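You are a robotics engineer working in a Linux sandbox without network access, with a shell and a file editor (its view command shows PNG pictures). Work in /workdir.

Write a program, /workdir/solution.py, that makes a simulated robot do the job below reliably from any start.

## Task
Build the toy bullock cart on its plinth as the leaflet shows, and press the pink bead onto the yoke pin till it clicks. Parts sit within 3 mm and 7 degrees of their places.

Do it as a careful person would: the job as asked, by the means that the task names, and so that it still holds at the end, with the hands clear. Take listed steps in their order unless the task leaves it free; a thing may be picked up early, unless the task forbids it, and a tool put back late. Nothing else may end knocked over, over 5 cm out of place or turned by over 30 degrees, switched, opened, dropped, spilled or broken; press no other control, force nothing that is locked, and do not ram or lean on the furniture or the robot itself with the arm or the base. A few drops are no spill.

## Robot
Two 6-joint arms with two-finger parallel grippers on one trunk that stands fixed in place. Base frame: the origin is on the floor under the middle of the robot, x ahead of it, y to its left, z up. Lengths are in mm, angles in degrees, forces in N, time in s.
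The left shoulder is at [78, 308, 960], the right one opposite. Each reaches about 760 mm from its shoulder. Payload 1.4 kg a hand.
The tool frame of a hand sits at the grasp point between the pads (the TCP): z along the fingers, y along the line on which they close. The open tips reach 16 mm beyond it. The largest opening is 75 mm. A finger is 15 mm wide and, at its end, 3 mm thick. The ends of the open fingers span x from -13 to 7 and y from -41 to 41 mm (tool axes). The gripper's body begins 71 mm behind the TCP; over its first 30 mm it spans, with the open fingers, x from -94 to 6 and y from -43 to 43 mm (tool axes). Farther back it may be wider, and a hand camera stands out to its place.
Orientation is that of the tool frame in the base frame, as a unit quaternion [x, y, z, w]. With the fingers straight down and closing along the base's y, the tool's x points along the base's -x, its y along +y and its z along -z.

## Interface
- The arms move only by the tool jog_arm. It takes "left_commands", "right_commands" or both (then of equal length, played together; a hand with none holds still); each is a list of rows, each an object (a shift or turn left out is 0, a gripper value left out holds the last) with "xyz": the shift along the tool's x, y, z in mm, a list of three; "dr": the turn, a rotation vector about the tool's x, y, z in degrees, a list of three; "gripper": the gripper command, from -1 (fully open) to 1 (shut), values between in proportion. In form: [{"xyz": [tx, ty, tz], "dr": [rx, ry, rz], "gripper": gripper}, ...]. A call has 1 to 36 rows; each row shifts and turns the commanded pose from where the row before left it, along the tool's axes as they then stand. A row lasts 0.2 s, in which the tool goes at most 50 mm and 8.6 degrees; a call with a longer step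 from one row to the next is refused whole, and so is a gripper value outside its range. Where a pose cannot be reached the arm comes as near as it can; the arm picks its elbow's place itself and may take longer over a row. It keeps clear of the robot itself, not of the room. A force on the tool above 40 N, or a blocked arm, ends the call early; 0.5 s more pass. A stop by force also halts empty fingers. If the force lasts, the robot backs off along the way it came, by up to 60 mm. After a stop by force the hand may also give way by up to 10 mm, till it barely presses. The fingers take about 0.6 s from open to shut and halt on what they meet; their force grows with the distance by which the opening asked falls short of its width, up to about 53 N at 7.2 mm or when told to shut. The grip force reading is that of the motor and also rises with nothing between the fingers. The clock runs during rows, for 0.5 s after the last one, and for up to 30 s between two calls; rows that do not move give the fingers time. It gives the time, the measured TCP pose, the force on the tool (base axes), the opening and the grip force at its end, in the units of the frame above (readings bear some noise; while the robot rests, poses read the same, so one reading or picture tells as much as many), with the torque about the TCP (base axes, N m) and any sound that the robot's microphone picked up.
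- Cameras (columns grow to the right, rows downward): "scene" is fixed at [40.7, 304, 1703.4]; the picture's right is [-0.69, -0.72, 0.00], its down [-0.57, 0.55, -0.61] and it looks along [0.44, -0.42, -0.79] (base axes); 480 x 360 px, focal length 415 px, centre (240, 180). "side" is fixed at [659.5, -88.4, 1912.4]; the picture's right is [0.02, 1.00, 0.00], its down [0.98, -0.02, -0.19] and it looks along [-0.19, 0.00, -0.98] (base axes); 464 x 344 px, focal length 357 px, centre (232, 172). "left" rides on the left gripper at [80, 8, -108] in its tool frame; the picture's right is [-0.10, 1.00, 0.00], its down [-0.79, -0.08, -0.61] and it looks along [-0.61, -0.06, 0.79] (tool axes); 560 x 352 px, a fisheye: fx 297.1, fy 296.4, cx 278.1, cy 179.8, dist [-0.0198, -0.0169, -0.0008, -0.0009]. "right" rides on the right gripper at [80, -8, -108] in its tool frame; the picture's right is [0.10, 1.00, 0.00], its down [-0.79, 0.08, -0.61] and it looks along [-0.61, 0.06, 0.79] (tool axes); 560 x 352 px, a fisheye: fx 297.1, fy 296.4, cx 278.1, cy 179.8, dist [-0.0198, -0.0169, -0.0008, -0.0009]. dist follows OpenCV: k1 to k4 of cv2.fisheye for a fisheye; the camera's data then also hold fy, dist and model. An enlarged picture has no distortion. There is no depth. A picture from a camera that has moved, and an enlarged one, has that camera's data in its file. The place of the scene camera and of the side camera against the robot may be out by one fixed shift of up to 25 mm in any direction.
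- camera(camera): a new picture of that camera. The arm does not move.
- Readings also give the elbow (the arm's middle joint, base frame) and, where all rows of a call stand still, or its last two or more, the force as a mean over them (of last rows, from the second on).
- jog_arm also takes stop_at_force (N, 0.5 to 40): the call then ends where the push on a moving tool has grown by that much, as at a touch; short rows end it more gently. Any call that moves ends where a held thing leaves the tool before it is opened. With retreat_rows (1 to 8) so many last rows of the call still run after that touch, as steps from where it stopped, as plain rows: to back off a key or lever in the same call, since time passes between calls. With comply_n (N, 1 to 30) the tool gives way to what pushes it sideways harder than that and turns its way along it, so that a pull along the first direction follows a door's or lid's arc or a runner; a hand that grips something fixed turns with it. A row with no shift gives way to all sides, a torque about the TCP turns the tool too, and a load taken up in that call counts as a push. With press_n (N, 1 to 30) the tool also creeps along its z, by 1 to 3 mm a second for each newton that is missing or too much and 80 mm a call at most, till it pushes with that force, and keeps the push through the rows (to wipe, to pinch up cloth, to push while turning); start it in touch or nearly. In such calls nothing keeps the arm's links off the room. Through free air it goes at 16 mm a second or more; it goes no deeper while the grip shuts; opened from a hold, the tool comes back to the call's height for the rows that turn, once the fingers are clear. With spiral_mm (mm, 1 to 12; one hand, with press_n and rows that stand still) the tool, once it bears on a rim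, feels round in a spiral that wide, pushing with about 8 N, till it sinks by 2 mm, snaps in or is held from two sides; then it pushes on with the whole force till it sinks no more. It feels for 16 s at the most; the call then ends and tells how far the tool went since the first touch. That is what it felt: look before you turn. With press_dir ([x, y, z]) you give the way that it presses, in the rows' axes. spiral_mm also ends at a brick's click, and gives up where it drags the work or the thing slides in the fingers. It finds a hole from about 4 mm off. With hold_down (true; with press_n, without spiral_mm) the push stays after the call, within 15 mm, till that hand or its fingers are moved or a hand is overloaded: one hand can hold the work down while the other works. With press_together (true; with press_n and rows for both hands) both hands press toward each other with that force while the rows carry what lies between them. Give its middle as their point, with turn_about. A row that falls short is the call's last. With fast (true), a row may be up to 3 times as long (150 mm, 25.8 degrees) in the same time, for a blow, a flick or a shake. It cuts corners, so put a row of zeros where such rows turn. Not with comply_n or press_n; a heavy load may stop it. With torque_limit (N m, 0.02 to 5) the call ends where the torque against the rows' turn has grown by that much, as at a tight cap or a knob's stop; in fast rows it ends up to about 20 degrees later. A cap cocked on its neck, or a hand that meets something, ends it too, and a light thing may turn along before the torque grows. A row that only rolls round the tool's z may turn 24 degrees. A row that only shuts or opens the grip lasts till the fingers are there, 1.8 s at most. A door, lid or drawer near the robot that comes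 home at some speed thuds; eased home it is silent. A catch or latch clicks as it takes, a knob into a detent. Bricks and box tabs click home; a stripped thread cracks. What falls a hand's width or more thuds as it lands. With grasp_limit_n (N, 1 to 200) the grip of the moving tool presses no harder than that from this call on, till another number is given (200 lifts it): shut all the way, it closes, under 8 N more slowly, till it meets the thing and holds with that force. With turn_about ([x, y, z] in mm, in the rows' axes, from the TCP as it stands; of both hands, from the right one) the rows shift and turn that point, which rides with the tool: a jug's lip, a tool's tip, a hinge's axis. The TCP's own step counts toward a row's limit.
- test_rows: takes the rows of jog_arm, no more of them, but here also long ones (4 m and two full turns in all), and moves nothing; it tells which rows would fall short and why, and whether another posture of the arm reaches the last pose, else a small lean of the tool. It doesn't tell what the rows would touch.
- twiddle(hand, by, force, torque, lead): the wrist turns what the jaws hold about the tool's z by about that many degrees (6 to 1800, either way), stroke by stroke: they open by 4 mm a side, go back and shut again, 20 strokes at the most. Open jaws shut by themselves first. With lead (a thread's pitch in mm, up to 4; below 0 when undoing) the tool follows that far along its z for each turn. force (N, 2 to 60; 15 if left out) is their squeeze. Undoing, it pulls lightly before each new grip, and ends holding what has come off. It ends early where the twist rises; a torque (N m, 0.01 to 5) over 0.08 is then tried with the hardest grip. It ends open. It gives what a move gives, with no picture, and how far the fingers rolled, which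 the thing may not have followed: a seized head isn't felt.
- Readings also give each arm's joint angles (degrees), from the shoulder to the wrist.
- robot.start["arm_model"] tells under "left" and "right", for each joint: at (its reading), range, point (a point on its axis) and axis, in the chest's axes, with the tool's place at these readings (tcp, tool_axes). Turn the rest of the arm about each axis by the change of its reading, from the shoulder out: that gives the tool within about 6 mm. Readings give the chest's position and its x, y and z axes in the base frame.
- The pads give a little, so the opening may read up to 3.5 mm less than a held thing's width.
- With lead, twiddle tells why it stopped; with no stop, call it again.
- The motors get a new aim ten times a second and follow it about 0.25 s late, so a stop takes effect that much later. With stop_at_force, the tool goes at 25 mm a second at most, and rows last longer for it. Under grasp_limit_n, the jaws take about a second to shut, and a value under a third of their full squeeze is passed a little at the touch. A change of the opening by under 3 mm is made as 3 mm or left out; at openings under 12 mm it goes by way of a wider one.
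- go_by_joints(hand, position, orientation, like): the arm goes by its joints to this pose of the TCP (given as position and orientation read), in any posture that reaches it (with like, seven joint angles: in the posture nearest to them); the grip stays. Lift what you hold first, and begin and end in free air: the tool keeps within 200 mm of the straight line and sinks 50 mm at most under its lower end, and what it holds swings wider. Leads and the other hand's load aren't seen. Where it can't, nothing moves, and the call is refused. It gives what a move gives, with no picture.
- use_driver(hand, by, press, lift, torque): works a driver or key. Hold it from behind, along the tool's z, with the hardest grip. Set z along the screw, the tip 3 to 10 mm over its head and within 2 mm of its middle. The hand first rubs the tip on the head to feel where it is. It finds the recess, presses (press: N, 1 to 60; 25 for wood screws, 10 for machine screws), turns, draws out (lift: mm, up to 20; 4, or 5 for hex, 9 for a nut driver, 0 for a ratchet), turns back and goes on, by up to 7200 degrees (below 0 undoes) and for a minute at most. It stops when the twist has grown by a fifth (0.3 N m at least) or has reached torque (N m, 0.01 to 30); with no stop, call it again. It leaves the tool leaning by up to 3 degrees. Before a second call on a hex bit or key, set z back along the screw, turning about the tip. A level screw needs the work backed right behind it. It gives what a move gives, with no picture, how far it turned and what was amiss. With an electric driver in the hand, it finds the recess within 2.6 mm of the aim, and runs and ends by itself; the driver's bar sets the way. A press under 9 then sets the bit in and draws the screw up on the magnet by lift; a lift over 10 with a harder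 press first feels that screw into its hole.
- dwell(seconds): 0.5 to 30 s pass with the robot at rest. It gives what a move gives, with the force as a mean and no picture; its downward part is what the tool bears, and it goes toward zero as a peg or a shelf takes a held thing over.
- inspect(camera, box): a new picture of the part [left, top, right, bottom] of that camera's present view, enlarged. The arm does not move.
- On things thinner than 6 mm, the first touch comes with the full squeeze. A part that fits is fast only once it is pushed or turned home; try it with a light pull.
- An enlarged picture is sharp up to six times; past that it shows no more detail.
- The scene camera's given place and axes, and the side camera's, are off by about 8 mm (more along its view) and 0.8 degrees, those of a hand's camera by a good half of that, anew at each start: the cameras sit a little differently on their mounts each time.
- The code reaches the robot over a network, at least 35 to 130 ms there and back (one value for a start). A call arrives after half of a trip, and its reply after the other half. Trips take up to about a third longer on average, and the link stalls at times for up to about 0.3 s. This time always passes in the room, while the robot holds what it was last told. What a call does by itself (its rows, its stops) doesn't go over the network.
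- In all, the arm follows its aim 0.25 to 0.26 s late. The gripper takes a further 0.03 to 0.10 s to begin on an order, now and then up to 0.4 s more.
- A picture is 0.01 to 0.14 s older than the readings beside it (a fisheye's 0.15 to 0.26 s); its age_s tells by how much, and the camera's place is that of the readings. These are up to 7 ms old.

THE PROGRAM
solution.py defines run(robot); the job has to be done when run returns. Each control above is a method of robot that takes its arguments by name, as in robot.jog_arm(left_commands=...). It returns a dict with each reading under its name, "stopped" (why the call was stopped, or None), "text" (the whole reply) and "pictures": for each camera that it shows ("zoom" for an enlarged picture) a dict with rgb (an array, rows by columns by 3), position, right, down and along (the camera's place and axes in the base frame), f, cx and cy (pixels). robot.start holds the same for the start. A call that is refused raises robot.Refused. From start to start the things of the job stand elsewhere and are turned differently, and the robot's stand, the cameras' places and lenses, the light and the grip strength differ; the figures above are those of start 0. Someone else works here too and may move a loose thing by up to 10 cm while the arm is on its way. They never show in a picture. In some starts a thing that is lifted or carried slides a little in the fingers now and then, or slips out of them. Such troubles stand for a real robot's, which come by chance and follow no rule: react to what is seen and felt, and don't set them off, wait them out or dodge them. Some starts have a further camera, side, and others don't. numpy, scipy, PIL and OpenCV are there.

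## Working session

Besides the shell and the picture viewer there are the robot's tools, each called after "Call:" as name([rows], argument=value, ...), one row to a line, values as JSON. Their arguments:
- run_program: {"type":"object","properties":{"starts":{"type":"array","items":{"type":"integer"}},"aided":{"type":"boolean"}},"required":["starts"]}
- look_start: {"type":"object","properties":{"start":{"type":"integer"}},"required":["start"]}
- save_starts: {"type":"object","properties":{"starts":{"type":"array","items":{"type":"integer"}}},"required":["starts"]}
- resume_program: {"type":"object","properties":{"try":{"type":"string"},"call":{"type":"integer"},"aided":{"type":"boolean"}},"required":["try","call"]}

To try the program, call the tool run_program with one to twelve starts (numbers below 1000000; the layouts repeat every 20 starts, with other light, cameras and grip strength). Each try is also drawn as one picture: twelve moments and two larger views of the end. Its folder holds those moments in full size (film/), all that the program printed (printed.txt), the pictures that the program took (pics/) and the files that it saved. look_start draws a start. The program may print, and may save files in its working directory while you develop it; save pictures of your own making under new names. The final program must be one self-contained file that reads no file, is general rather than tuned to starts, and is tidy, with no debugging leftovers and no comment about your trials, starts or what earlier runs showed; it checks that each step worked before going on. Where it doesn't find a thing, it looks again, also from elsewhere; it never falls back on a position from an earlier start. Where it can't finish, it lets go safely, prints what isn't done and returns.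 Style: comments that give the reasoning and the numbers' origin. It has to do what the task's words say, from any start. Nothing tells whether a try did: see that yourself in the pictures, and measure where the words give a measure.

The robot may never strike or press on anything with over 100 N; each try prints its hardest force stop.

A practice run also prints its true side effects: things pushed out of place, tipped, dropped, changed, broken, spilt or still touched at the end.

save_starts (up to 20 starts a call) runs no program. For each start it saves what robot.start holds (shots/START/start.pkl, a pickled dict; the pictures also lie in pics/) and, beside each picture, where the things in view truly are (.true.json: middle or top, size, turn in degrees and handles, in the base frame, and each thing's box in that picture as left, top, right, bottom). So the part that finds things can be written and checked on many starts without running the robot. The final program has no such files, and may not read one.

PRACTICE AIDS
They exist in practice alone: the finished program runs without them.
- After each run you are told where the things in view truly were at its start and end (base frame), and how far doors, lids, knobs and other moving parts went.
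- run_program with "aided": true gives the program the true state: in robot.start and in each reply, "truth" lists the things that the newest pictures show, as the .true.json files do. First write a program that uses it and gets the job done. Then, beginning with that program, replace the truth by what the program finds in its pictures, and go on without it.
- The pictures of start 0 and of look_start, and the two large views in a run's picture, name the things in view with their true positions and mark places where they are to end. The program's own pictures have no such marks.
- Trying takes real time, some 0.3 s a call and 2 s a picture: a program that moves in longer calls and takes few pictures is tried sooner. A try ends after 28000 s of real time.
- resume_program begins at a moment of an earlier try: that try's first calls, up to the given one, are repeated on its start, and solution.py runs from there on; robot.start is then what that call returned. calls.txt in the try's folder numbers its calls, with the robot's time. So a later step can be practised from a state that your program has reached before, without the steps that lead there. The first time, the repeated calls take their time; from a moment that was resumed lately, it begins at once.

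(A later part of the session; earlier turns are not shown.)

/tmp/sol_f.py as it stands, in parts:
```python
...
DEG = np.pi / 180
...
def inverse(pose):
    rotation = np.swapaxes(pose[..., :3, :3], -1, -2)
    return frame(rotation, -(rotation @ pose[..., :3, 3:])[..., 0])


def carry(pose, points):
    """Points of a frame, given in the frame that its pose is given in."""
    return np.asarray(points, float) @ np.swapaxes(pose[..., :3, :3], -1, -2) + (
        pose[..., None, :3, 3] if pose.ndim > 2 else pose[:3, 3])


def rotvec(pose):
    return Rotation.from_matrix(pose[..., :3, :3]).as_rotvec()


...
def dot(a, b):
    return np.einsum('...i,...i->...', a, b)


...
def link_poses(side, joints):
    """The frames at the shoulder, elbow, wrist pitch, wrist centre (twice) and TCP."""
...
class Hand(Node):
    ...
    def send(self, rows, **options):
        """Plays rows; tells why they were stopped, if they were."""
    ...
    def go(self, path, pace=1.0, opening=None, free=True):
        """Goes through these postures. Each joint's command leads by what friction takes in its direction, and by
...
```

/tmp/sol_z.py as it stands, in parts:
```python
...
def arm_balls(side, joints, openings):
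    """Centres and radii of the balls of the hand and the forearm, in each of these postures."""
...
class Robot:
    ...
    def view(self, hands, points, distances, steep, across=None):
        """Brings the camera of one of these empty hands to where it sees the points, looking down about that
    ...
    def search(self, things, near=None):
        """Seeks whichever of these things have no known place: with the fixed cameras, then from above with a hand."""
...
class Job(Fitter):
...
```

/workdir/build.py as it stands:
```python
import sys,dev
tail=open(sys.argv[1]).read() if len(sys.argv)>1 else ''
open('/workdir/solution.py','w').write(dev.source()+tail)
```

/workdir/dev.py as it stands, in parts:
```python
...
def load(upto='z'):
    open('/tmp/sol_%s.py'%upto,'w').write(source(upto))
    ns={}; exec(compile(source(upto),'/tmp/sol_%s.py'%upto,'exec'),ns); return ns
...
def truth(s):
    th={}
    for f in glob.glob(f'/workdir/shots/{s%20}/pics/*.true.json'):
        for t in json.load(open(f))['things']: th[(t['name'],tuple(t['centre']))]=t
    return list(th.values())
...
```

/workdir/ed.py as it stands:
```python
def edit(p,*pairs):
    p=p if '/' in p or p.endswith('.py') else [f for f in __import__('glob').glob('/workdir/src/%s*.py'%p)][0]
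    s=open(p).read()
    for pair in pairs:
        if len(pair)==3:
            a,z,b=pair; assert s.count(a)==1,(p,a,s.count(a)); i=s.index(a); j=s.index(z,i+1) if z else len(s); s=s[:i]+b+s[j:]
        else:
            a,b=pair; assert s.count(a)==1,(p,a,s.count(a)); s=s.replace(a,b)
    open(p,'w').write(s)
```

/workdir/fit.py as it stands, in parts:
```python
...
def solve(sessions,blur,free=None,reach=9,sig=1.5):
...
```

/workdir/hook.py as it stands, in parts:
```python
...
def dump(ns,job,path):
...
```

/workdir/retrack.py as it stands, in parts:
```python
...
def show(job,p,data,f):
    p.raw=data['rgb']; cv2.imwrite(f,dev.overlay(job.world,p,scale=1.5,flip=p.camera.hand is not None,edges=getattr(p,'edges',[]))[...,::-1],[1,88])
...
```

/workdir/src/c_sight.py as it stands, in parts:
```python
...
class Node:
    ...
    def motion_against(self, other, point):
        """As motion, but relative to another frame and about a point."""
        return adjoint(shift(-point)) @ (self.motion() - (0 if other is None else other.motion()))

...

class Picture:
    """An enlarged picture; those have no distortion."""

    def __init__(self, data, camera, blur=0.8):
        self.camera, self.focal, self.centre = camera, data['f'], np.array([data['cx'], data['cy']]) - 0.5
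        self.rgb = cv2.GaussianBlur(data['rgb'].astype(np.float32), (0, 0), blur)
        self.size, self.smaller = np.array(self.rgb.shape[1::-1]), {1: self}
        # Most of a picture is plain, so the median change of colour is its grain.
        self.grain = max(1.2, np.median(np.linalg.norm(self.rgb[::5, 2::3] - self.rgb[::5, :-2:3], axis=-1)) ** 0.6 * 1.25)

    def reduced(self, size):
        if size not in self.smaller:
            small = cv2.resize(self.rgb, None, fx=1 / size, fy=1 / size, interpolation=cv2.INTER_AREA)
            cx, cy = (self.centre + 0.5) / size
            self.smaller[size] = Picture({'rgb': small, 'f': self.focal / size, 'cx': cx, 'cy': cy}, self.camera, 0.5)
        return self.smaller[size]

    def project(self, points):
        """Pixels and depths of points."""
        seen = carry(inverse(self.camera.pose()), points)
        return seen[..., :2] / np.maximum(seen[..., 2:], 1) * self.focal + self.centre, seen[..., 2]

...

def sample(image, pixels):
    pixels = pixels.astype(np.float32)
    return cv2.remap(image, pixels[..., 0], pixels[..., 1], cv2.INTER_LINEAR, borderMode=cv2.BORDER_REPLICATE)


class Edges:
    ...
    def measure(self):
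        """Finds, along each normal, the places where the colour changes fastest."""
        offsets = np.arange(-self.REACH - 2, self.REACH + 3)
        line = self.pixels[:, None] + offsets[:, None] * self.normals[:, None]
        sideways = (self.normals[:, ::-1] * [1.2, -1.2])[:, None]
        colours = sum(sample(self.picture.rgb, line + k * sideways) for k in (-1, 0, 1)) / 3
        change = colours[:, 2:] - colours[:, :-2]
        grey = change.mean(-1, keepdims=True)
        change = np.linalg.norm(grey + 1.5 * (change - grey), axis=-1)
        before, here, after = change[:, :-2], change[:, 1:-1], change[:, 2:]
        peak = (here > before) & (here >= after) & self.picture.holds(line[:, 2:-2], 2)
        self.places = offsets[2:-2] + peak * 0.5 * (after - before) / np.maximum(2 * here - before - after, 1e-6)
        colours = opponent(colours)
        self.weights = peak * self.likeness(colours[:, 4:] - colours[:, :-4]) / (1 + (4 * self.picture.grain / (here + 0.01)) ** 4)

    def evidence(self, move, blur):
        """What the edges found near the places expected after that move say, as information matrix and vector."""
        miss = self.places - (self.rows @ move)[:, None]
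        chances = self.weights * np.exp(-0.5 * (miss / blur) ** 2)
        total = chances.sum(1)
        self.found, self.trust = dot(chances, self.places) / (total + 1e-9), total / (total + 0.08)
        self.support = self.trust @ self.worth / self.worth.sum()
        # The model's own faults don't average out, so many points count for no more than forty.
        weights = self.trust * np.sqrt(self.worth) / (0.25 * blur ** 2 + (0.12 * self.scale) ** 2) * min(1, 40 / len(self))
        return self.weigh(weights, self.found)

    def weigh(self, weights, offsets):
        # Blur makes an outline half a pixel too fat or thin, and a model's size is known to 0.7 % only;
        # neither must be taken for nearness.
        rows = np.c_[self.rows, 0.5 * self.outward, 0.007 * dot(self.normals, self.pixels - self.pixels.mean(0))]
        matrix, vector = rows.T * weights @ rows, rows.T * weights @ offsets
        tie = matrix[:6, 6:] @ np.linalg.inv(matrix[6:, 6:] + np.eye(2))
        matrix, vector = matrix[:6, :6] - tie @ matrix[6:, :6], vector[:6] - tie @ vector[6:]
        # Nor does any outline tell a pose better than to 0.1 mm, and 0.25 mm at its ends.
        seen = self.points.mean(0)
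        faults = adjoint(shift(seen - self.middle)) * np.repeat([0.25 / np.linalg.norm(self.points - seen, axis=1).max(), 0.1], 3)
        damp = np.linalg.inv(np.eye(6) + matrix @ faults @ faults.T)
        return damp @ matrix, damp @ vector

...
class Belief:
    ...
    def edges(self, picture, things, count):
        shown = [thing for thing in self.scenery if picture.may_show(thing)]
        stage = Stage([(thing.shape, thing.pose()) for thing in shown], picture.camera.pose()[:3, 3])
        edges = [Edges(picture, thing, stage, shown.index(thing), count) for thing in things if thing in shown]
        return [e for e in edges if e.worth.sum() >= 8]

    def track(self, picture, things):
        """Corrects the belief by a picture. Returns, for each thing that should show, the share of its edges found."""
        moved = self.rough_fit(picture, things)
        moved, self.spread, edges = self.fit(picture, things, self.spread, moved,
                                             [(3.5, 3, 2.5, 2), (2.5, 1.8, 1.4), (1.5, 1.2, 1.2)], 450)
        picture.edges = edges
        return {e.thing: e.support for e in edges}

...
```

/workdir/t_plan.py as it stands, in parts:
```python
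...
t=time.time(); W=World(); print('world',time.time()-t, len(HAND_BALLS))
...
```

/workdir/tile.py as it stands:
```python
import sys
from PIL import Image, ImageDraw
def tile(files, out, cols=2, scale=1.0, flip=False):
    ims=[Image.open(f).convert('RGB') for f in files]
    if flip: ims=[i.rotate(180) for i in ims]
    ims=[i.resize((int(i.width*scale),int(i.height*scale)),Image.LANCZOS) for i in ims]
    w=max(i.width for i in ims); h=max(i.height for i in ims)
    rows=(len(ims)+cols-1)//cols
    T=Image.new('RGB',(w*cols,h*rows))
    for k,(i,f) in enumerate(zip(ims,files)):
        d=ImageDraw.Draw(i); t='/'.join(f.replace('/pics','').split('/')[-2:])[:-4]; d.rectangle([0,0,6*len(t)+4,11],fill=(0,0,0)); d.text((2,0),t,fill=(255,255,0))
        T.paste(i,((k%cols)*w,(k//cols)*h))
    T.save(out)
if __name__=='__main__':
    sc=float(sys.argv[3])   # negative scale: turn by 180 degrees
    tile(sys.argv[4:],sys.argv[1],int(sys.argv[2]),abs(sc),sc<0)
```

```bash
cd /workdir && python tile.py v/a.png 3 0.62 runs/023_start3/o/{0003,0004,0005,0021,0022,0025,0019,0009,0027}.jpg; cat t_survey.py t_plan.py; python - <<'E'
import sys; sys.path.insert(0,'/workdir')
import dev,numpy as np
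for s in range(20):
    T=dev.truth(s); print(s,' | '.join('%s %s t%d'%(t['name'].split()[-1][:5],[int(v) for v in t['centre']],t['tilt']) for t in T if t['name'].split()[-1] in('linchpin','churn','bullock','plinth')))
E
```

```text
import sys,time; sys.path.insert(0,'/workdir')
from dev import *
from kin0 import picT
globals().update(load('e'))
W0=World(); mem=W0.remember()
cam=Node(W0,'scene'); mem=W0.remember()
def survey(s,cn='scene',verbose=False):
    W=W0; W.restore(mem); d='/workdir/runs/%s_start%d/'%('010' if s<10 else '011',s); t0=time.time()
    P={k:pk(d+cn+'_'+k)['pic'] for k in 'LMR'}
    T=picT(P['L']); cam.put(None,frame(Rotation.from_matrix(T[:3,:3]).as_matrix(),T[:3,3]),.8,14)
    pics={k:Picture(P[k],cam) for k in P}
    for k in P: pics[k].raw=P[k]['rgb']
    raw=pk('/workdir/shots/%d/start'%s)['pictures'][cn]; pw=Picture(raw,cam); pw.raw=raw['rgb']; pics['W']=pw
    W.see_table(pics.values()); res={}
    odds={k:Odds(pics[k],W.scenery) for k in P}; O=list(odds.values())
    reg=lambda x0,x1,y0,y1:(lambda p:(p[...,0]>x0)&(p[...,0]<x1)&(p[...,1]>y0)&(p[...,1]<y1))
    del DEBUG[:]
    res['lt']=W.find(W.left_tray,O,reg(350,750,100,500))
    res['rt']=W.find(W.right_tray,O,reg(350,750,-550,-150))
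    res['pl']=W.find(W.plinth,O,reg(300,750,-250,200))
    for k in P: W.track(pics[k],[t for t in W.scenery if t is not W.table])
    res['lf']=W.find(W.leaflet,[Odds(pw,W.scenery)],lambda p:(p[...,0]>700)&(p[...,0]<1100)&(abs(p[...,1])<500))
    W.see_table(pics.values()); O=[Odds(pics[k],W.scenery) for k in P]
    t1=time.time()
    for th in W.parts[len(W.racked):]: W.find(th,O,reg(250,850,-750,650))
    out='%d %.1f %.1f '%(s,t1-t0,time.time()-t1)+' '.join(k for k,v in res.items() if not v)+' missing: '+' '.join(t.name for t in W.parts if t not in W.scenery)
    for t in truth(s):
        for nm in('plinth','bed','linchpin','bullock','churn'):
            if t['name'].endswith(nm):
                c=[(np.linalg.norm(p.middle()[:2]-t['centre'][:2]),np.degrees(np.arccos(min(1,p.pose()[2,2]))),np.degrees(np.arctan2(p.pose()[1,0],p.pose()[0,0]))) for p in W.scenery if p.name==nm]
                if c:
                    e,tl,yw=min(c); yw=(yw-t['yaw']+180)%360-180
                    if e>30 or abs(tl-t['tilt'])>20 or (nm in('plinth','bed','bullock') and t['tilt']<5 and abs(yw)>8): out+=' | %s off %.0f tilt %.0f/%.0f yaw %.0f'%(nm,e,tl,t['tilt'],yw)
    out+=' table %s %s'%(carry(W.table.pose(),W.table.shape.points.min(0)*[1,0,0])[0].round(),(W.table.shape.points[:,1].min().round(),W.table.shape.points[:,1].max().round()))
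    print(out.replace('np.float64',''),flush=True)
    if verbose:
        for n,a,b,c,m in DEBUG: print('   %-10s %7.0f %.2f %7.0f'%(n,a,b,c),m.round())
    return pics
if __name__=='__main__':
    ss=[int(a) for a in sys.argv[2:]]; ims=[]
    for s in ss:
        pics=survey(s,sys.argv[1],len(ss)==1)
        ims+=[overlay(W0,pics[k],W0.scenery,flip=False) for k in 'LMRW']
    sheet(ims,'out',2 if len(ss)==1 else 4,760 if len(ss)==1 else 480)
import sys,time; sys.path.insert(0,'/workdir')
from dev import *
globals().update(load('g'))
t=time.time(); W=World(); print('world',time.time()-t, len(HAND_BALLS))
for n,k in W.kinds.items():
    if k.pinches:
        t=time.time(); g=Grasps(k); print(n,g.tools.shape[:2],np.unique(g.widths.round(1)),'%.1f s'%(time.time()-t))
0 plint [581, -77, 777] t0 | linch [542, 373, 755] t2 | linch [416, 55, 755] t2 | bullo [675, -431, 798] t0 | churn [359, -366, 753] t97
1 plint [547, -51, 777] t0 | linch [442, 191, 761] t5 | linch [537, 113, 755] t2 | bullo [702, -401, 798] t0 | churn [349, -358, 752] t99
2 plint [533, 16, 777] t0 | linch [386, 473, 755] t2 | linch [490, 464, 755] t2 | bullo [595, -436, 798] t0 | churn [449, -499, 753] t97
3 plint [536, -126, 777] t0 | linch [503, 370, 755] t2 | linch [469, 56, 755] t2 | bullo [642, -453, 798] t0 | churn [695, -544, 768] t0
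4 plint [588, -34, 777] t0 | linch [421, 424, 746] t90 | linch [377, 110, 746] t90 | bullo [631, -539, 753] t90 | churn [455, -385, 775] t0
5 plint [569, -23, 777] t0 | linch [529, 416, 755] t2 | linch [445, 373, 755] t2 | bullo [639, -353, 798] t0 | churn [604, -495, 768] t0
6 plint [483, -84, 777] t0 | linch [396, 226, 755] t2 | linch [529, 372, 746] t90 | bullo [760, -540, 753] t90 | churn [362, -357, 753] t97
7 plint [521, 11, 777] t0 | linch [385, 380, 760] t0 | linch [505, 472, 755] t2 | bullo [465, -368, 798] t0 | churn [415, -341, 775] t0
8 plint [481, 38, 777] t0 | linch [358, 173, 755] t2 | linch [335, 407, 746] t90 | bullo [648, -417, 753] t90 | churn [386, -328, 775] t0
9 plint [455, 43, 777] t0 | linch [481, 214, 755] t2 | linch [462, 517, 755] t2 | bullo [555, -338, 798] t0 | churn [251, -246, 753] t98
10 plint [510, 71, 777] t0 | linch [409, 205, 755] t2 | linch [373, 522, 755] t2 | bullo [634, -352, 798] t0 | churn [421, -287, 775] t0
11 plint [480, -100, 777] t0 | linch [525, 80, 746] t90 | linch [428, 372, 760] t3 | bullo [622, -449, 798] t0 | churn [399, -441, 775] t0
12 plint [473, 11, 777] t0 | linch [348, 467, 755] t2 | linch [304, 470, 755] t2 | bullo [647, -212, 753] t90 | churn [239, -261, 752] t116
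13 plint [510, 15, 777] t0 | linch [484, 464, 755] t2 | linch [423, 474, 755] t2 | bullo [626, -421, 798] t0 | churn [420, -440, 768] t0
14 plint [542, 5, 777] t0 | linch [382, 327, 746] t90 | linch [405, 470, 755] t2 | bullo [675, -335, 798] t0 | churn [460, -335, 775] t0
15 plint [544, 66, 777] t0 | linch [492, 206, 755] t2 | linch [481, 547, 746] t90 | bullo [581, -279, 798] t0 | churn [451, -280, 775] t0
16 plint [480, 20, 777] t0 | linch [339, 393, 760] t0 | linch [325, 159, 755] t2 | bullo [603, -502, 779] t52 | churn [253, -366, 753] t98
17 plint [457, 21, 777] t0 | linch [299, 282, 755] t0 | linch [309, 163, 755] t2 | bullo [649, -362, 779] t52 | churn [370, -485, 753] t97
18 plint [520, 62, 777] t0 | linch [501, 539, 746] t90 | linch [402, 362, 760] t2 | bullo [672, -392, 782] t0 | churn [350, -304, 752] t99
19 plint [549, -22, 777] t0 | linch [397, 335, 755] t2 | linch [404, 422, 755] t2 | bullo [767, -397, 753] t90 | churn [348, -249, 752] t100
```

View /workdir/v/a.png

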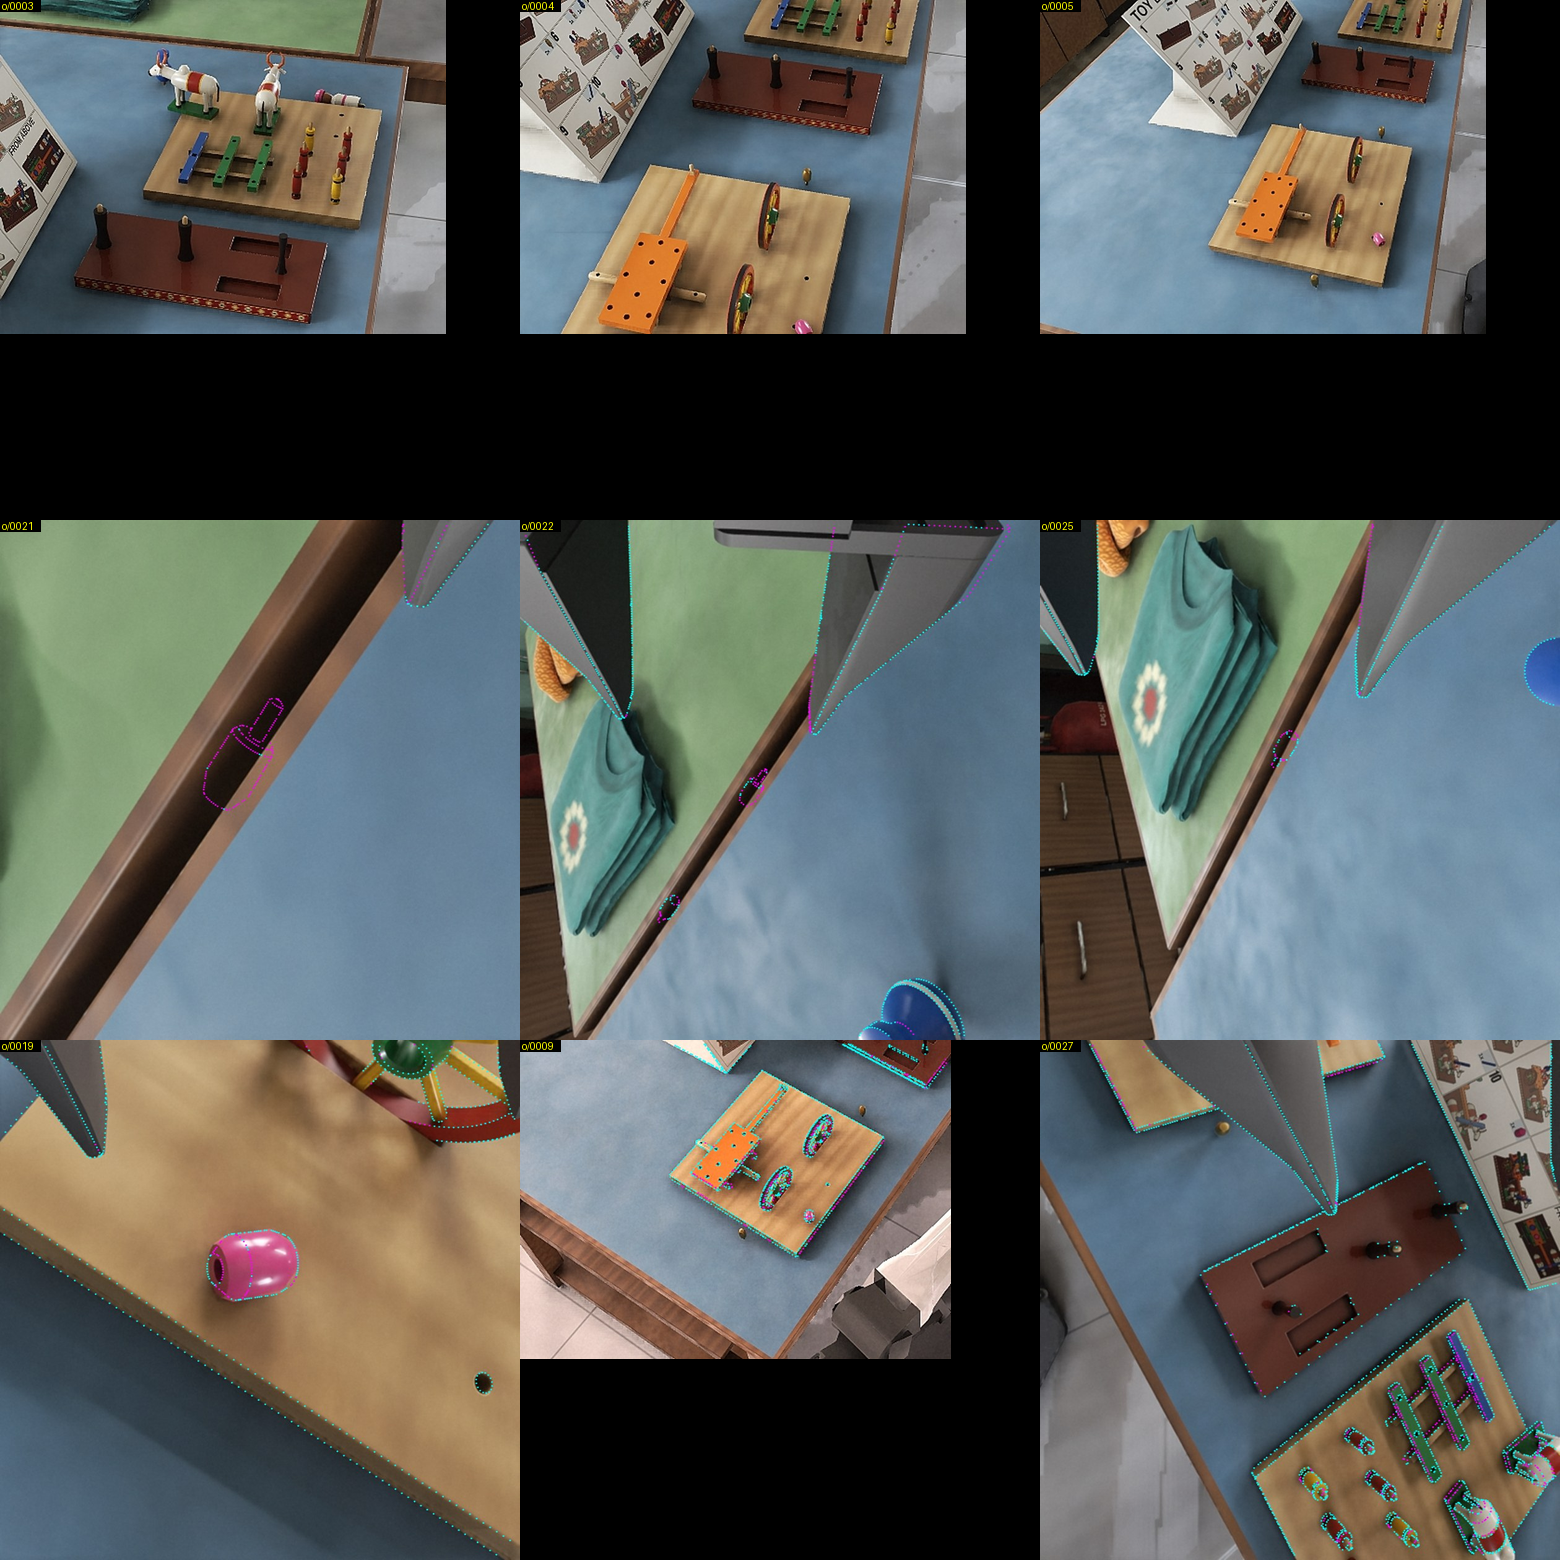

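```bash
cd /workdir && cat > x5.py <<'E'


def run(robot):
    import pickle, time
    job = Job(robot); L, R = job.hands; out = []; rng = np.random.default_rng(0); t0 = time.time()
    def chain(s,q):
        P=link_poses(s,q); return np.array([P[0][:3,3],P[1][:3,3],P[2][:3,3],P[3][:3,3],P[5][:3,3]])
    def dist(a,b):
        t=np.linspace(0,1,12)[:,None,None]; A=(a[:-1]+t*(a[1:]-a[:-1])).reshape(-1,3); B=(b[:-1]+t*(b[1:]-b[:-1])).reshape(-1,3)
        return np.linalg.norm(A[:,None]-B,axis=-1).min()
    L.go([np.array([10,0,90,60,0,0])*DEG])
    for q in ([38,25,75,60,0,0],[45,20,90,40,-30,90],[30,20,80,65,25,-90]):
        R.go([np.array(q)*DEG]); R.send([{}]*3); n=0
        while n<50:
            g=np.array([rng.uniform(-60,0),rng.uniform(-10,55),rng.uniform(50,120),rng.uniform(-10,80),rng.uniform(-60,60),rng.uniform(-110,110)])*DEG
            path=np.linspace(L.aim,g,200); d=np.array([dist(chain(1,p),chain(-1,R.joints)) for p in path[::5]])
            if d.min()>90: continue
            a,b=5*np.argmax(d<260),5*np.argmax(d<90)
            rows=L.rows([path[a]],1)
            fine=list(np.linspace(path[a],path[b],37-len(rows))[1:])
            qs=list(np.linspace(L.aim,path[a],len(rows)+1)[1:])+fine
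            P=link_poses(1,np.array([L.aim]+qs))[-1]; M=inverse(P[:-1])@P[1:]
            rows=[{'xyz':x,'dr':r} for x,r in zip(M[:,:3,3].tolist(),(rotvec(M)/DEG).tolist())]
            r=robot.test_rows(left_commands=rows); n+=1
            out.append((np.array(qs),R.joints.copy(),r['text'])); pickle.dump(out,open('out.pkl','wb'))
            if time.time()-t0>400: return
    print(time.time()-t0, out[0][2], out[1][2], sep='\n')
E
python build.py x5.py
```

```text
(no output)
```

Call:
run_program(starts=[0])

```text
start 0: the program ran to its end; ended at 32 s after 157 calls; force stops 0; side effects: none; picture: runs/024_start0/film.png
truly, at the start (base frame, mm): cart plinth middle [581.0, -77.0, 777.0], turned -90.0 degrees; brass linchpin middle [542.0, 373.0, 755.0], turned 55.0 degrees; cart side rail middle [550.0, -324.0, 768.0], turned -85.0 degrees; cart wheel middle [495.0, 156.0, 785.0], turned -90.0 degrees; cart wheel middle [495.0, 281.0, 785.0], turned -90.0 degrees; brass linchpin middle [416.0, 55.0, 755.0], turned 15.0 degrees; cart side rail middle [595.0, -320.0, 768.0], turned -85.0 degrees; red cart stake middle [446.0, -341.0, 777.0], turned 95.0 degrees; wooden bullock middle [675.0, -431.0, 798.0], turned 155.0 degrees; yellow cart stake middle [442.0, -291.0, 777.0], turned 95.0 degrees; red cart stake middle [450.0, -391.0, 777.0], turned 95.0 degrees; red cart stake middle [492.0, -287.0, 777.0], turned 95.0 degrees; cart bed middle [610.0, 218.0, 782.0], turned -90.0 degrees; yellow cart stake middle [500.0, -386.0, 777.0], turned 95.0 degrees; red cart stake middle [496.0, -337.0, 777.0], turned 95.0 degrees; toy milk churn middle [359.0, -366.0, 753.0], turned -55.0 degrees
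truly, at the end (base frame, mm): cart plinth middle [581.0, -77.0, 777.0], turned -90.0 degrees; brass linchpin middle [542.0, 373.0, 755.0], turned 55.0 degrees; cart side rail middle [550.0, -324.0, 768.0], turned -85.0 degrees; cart wheel middle [495.0, 156.0, 785.0], turned -90.0 degrees; cart wheel middle [495.0, 281.0, 785.0], turned -90.0 degrees; brass linchpin middle [416.0, 55.0, 755.0], turned 15.0 degrees; cart side rail middle [595.0, -320.0, 768.0], turned -85.0 degrees; red cart stake middle [446.0, -341.0, 777.0], turned 95.0 degrees; wooden bullock middle [675.0, -431.0, 798.0], turned 155.0 degrees; yellow cart stake middle [442.0, -291.0, 777.0], turned 95.0 degrees; red cart stake middle [450.0, -391.0, 777.0], turned 95.0 degrees; red cart stake middle [492.0, -287.0, 777.0], turned 95.0 degrees; cart bed middle [610.0, 218.0, 782.0], turned -90.0 degrees; yellow cart stake middle [500.0, -386.0, 777.0], turned 95.0 degrees; red cart stake middle [496.0, -337.0, 777.0], turned 95.0 degrees; toy milk churn middle [359.0, -366.0, 753.0], turned -55.0 degrees
41.79086995124817
left hand would fall short: row 27, 28, 29, 30, 31, 32, 33, 34, 35, 36 (row 27: the arm would meet the other arm; short by 3.0 mm and 0.0 degrees; no clear posture reaches the last pose from here; it does with the tool turned by [-17.0, -17.0, -18.0] degrees about the base axes)
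every row is in reach
```

```bash
cd /workdir && cat > /tmp/cl.py <<'E'
import sys,pickle,numpy as np,re
sys.path.insert(0,'/workdir')
import dev
globals().update(dev.load('g'))
np.set_printoptions(suppress=True,linewidth=200,precision=0,legacy='1.25')
out=pickle.load(open('/workdir/runs/024_start0/out.pkl','rb'))
def chain(s,q):
    P=link_poses(s,q); return np.array([P[0][:3,3],P[1][:3,3],P[2][:3,3],P[3][:3,3],carry(P[5],[-44,0,-90]),P[5][:3,3]])
def dist(a,b):
    t=np.linspace(0,1,25)[:,None,None]; A=(a[:-1]+t*(a[1:]-a[:-1])); B=(b[:-1]+t*(b[1:]-b[:-1]))
    D=np.linalg.norm(A[:,:,None,None]-B,axis=-1); return D
def balls(ql,qr):
    (a,ra),(b,rb)=arm_balls(1,ql[None],np.array([75])),arm_balls(-1,qr[None],np.array([75]))
    G=np.linalg.norm(a[0][:,None]-b[0],axis=-1)-ra[:,None]-rb; i,j=np.unravel_index(G.argmin(),G.shape); return G.min(),ra[i],rb[j]
import collections; why=collections.Counter(); res=[]
for qs,qr,text in out:
    m=re.search(r'\(row (\d+): ([^;]*);',text)
    why[m.group(2) if m else text]+=1
    if m and 'other arm' in m.group(2):
        k=int(m.group(1))-1; D=dist(chain(1,qs[k]),chain(-1,qr)); i=np.unravel_index(D.argmin(),D.shape)
        res.append((D.min(),i[1]+i[0]/24,i[3]+i[2]/24,*balls(qs[k],qr)))
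    elif not m:
        D=dist(chain(1,qs[-1]),chain(-1,qr)); i=np.unravel_index(D.argmin(),D.shape); res.append((-D.min(),i[1]+i[0]/24,i[3]+i[2]/24,*balls(qs[-1],qr)))
print(why); res=np.array(res); res=res[np.argsort(res[:,3])]
for r in res[::-1][:25]: print('%.0f seg %.1f %.1f  balls %.0f r %.0f %.0f'%tuple(r))
print(np.quantile(res[res[:,0]>0,3],[0,.1,.5,.9,1]), np.quantile(res[res[:,0]>0,0],[0,.1,.5,.9,1]))
E
python /tmp/cl.py
```

```text
Counter({'the arm would meet the other arm': 92, 'every row is in reach': 58})
172 seg 3.9 3.0  balls 47 r 19 54
159 seg 5.0 4.0  balls 42 r 15 54
118 seg 5.0 3.5  balls 42 r 3 54
118 seg 5.0 3.5  balls 39 r 7 54
104 seg 5.0 2.3  balls 39 r 3 55
134 seg 5.0 2.9  balls 37 r 3 54
114 seg 5.0 2.6  balls 32 r 21 55
149 seg 4.9 4.0  balls 32 r 12 19
115 seg 5.0 3.9  balls 29 r 3 19
122 seg 5.0 2.6  balls 29 r 3 54
-88 seg 5.0 5.0  balls 29 r 15 15
135 seg 2.6 2.6  balls 29 r 19 19
143 seg 5.0 4.0  balls 25 r 12 19
128 seg 3.0 3.5  balls 24 r 54 19
134 seg 4.9 3.8  balls 24 r 15 54
157 seg 5.0 3.5  balls 21 r 21 19
115 seg 5.0 3.2  balls 20 r 3 54
-88 seg 5.0 5.0  balls 20 r 15 15
-83 seg 5.0 5.0  balls 18 r 19 15
89 seg 5.0 2.2  balls 18 r 3 55
-86 seg 5.0 2.1  balls 17 r 3 54
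123 seg 3.0 3.6  balls 16 r 54 19
119 seg 5.0 4.0  balls 15 r 4 19
129 seg 3.2 2.2  balls 14 r 21 19
106 seg 4.0 5.0  balls 14 r 55 19
[-40. -21.   1.  29.  47.] [ 79.  93. 114. 132. 172.]
```

```bash
cd /workdir && df -h . | tail -1; cp -r src src_023
python - <<'E'
from ed import edit
edit('c',
('''class Picture:
    """An enlarged picture; those have no distortion."""

    def __init__(self, data, camera, blur=0.8):
        self.camera, self.focal, self.centre = camera, data['f'], np.array([data['cx'], data['cy']]) - 0.5
        self.rgb = cv2.GaussianBlur(data['rgb'].astype(np.float32), (0, 0), blur)
        self.size, self.smaller = np.array(self.rgb.shape[1::-1]), {1: self}
''','''    def project(self''','''class View:
    """The geometry of an enlarged picture, taken or only planned; those have no distortion."""

    def __init__(self, camera, focal, centre, size):
        self.camera, self.focal, self.centre, self.size = camera, focal, np.array(centre), np.array(size)

'''),
('''def sample(image''','''class Picture(View):
    def __init__(self, data, camera, blur=0.8):
        super().__init__(camera, data['f'], (data['cx'] - 0.5, data['cy'] - 0.5), data['rgb'].shape[1::-1])
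        self.rgb, self.smaller = cv2.GaussianBlur(data['rgb'].astype(np.float32), (0, 0), blur), {1: self}
        # Most of a picture is plain, so the median change of colour is its grain.
        self.grain = max(1.2, np.median(np.linalg.norm(self.rgb[::5, 2::3] - self.rgb[::5, :-2:3], axis=-1)) ** 0.6 * 1.25)

    def reduced(self, size):
        if size not in self.smaller:
            small = cv2.resize(self.rgb, None, fx=1 / size, fy=1 / size, interpolation=cv2.INTER_AREA)
            cx, cy = (self.centre + 0.5) / size
            self.smaller[size] = Picture({'rgb': small, 'f': self.focal / size, 'cx': cx, 'cy': cy}, self.camera, 0.5)
        return self.smaller[size]


def sample(image'''),
('''        change = colours[:, 2:] - colours[:, :-2]
''','''        # Glare turns any paint white; where it lies on both sides, no edge can show.
        glare = colours[:, [self.REACH - 1, self.REACH + 5]].min(-1) > 185
        self.vary[glare.any(1)] = 1, 0.5
        self.worth[glare.all(1)] = 0.1
        change = colours[:, 2:] - colours[:, :-2]
'''),
('''        self.found, self.trust = dot(chances''','''        # Blur makes''','''        self.trust = total / (total + 0.08)
        self.support = self.trust @ self.worth / self.worth.sum()
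        return self.weigh(self.trust, dot(chances, self.places) / (total + 1e-9), blur)

    def weigh(self, trust, offsets, blur):
        # The model's own faults don't average out, so many points count for no more than forty.
        weights = trust * np.sqrt(self.worth) / (0.25 * blur ** 2 + (0.12 * self.scale) ** 2) * min(1, 40 / len(self))
'''),
('''    def track(self''','''    def foresee(self, view, things):
        """Narrows the belief as a picture would in which the usual share of edges is found."""
        for e in self.edges(view, things, 80):
            motion, matrix = e.thing.motion_against(view.camera, e.middle), e.weigh(0.6, np.zeros(len(e)), 1.2)[0]
            reach = self.spread @ motion.T
            self.spread = self.spread - reach @ np.linalg.solve(np.eye(6) + matrix @ motion @ reach, matrix) @ reach.T

    def track(self'''),
('''        """Corrects the belief by a picture. Returns, for each thing that should show, the share of its edges found."""''',
 '''        """Corrects the belief by a picture. Returns the edges of each thing that should show."""'''),
('''        picture.edges = edges
        return {e.thing: e.support for e in edges}''','''        return edges'''),
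)
E
sed -n 75,112p src/c_sight.py; ls -la runs/023_start3/ck | head -5
```

```text
/dev/vda        252G  3.7G   78G   5% /
    """The geometry of an enlarged picture, taken or only planned; those have no distortion."""

    def __init__(self, camera, focal, centre, size):
        self.camera, self.focal, self.centre, self.size = camera, focal, np.array(centre), np.array(size)

    def project(self, points):
        """Pixels and depths of points."""
        seen = carry(inverse(self.camera.pose()), points)
        return seen[..., :2] / np.maximum(seen[..., 2:], 1) * self.focal + self.centre, seen[..., 2]

    def rays(self, pixels):
        return unit(np.c_[(pixels - self.centre) / self.focal, np.ones(len(pixels))]) @ self.camera.pose()[:3, :3].T

    def level_points(self, pixels, height):
        """Where the rays through these pixels come down to that height."""
        eye, rays = self.camera.pose()[:3, 3], self.rays(pixels)
        return eye + rays * (height - eye[2]) / np.minimum(rays[:, 2:], -0.05)

    def holds(self, pixels, margin=0):
        return np.all((pixels >= margin) & (pixels <= self.size - 1 - margin), -1)

    def may_show(self, thing):
        pixel, depth = self.project(thing.middle())
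        reach = thing.shape.reach
        return depth > -reach and (depth < 1.5 * reach or self.holds(pixel, -1.5 * self.focal * reach / depth))


class Picture(View):
    def __init__(self, data, camera, blur=0.8):
        super().__init__(camera, data['f'], (data['cx'] - 0.5, data['cy'] - 0.5), data['rgb'].shape[1::-1])
        self.rgb, self.smaller = cv2.GaussianBlur(data['rgb'].astype(np.float32), (0, 0), blur), {1: self}
        # Most of a picture is plain, so the median change of colour is its grain.
        self.grain = max(1.2, np.median(np.linalg.norm(self.rgb[::5, 2::3] - self.rgb[::5, :-2:3], axis=-1)) ** 0.6 * 1.25)

    def reduced(self, size):
        if size not in self.smaller:
            small = cv2.resize(self.rgb, None, fx=1 / size, fy=1 / size, interpolation=cv2.INTER_AREA)
            cx, cy = (self.centre + 0.5) / size
total 60096
drwxr-xr-x 2 agent agent    4096 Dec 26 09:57 .
drwxr-xr-x 6 agent agent    4096 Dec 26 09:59 ..
-rw-r--r-- 1 agent agent      30 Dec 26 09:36 0000.json
-rw-r--r-- 1 agent agent 4664787 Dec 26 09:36 0000.pkl
```

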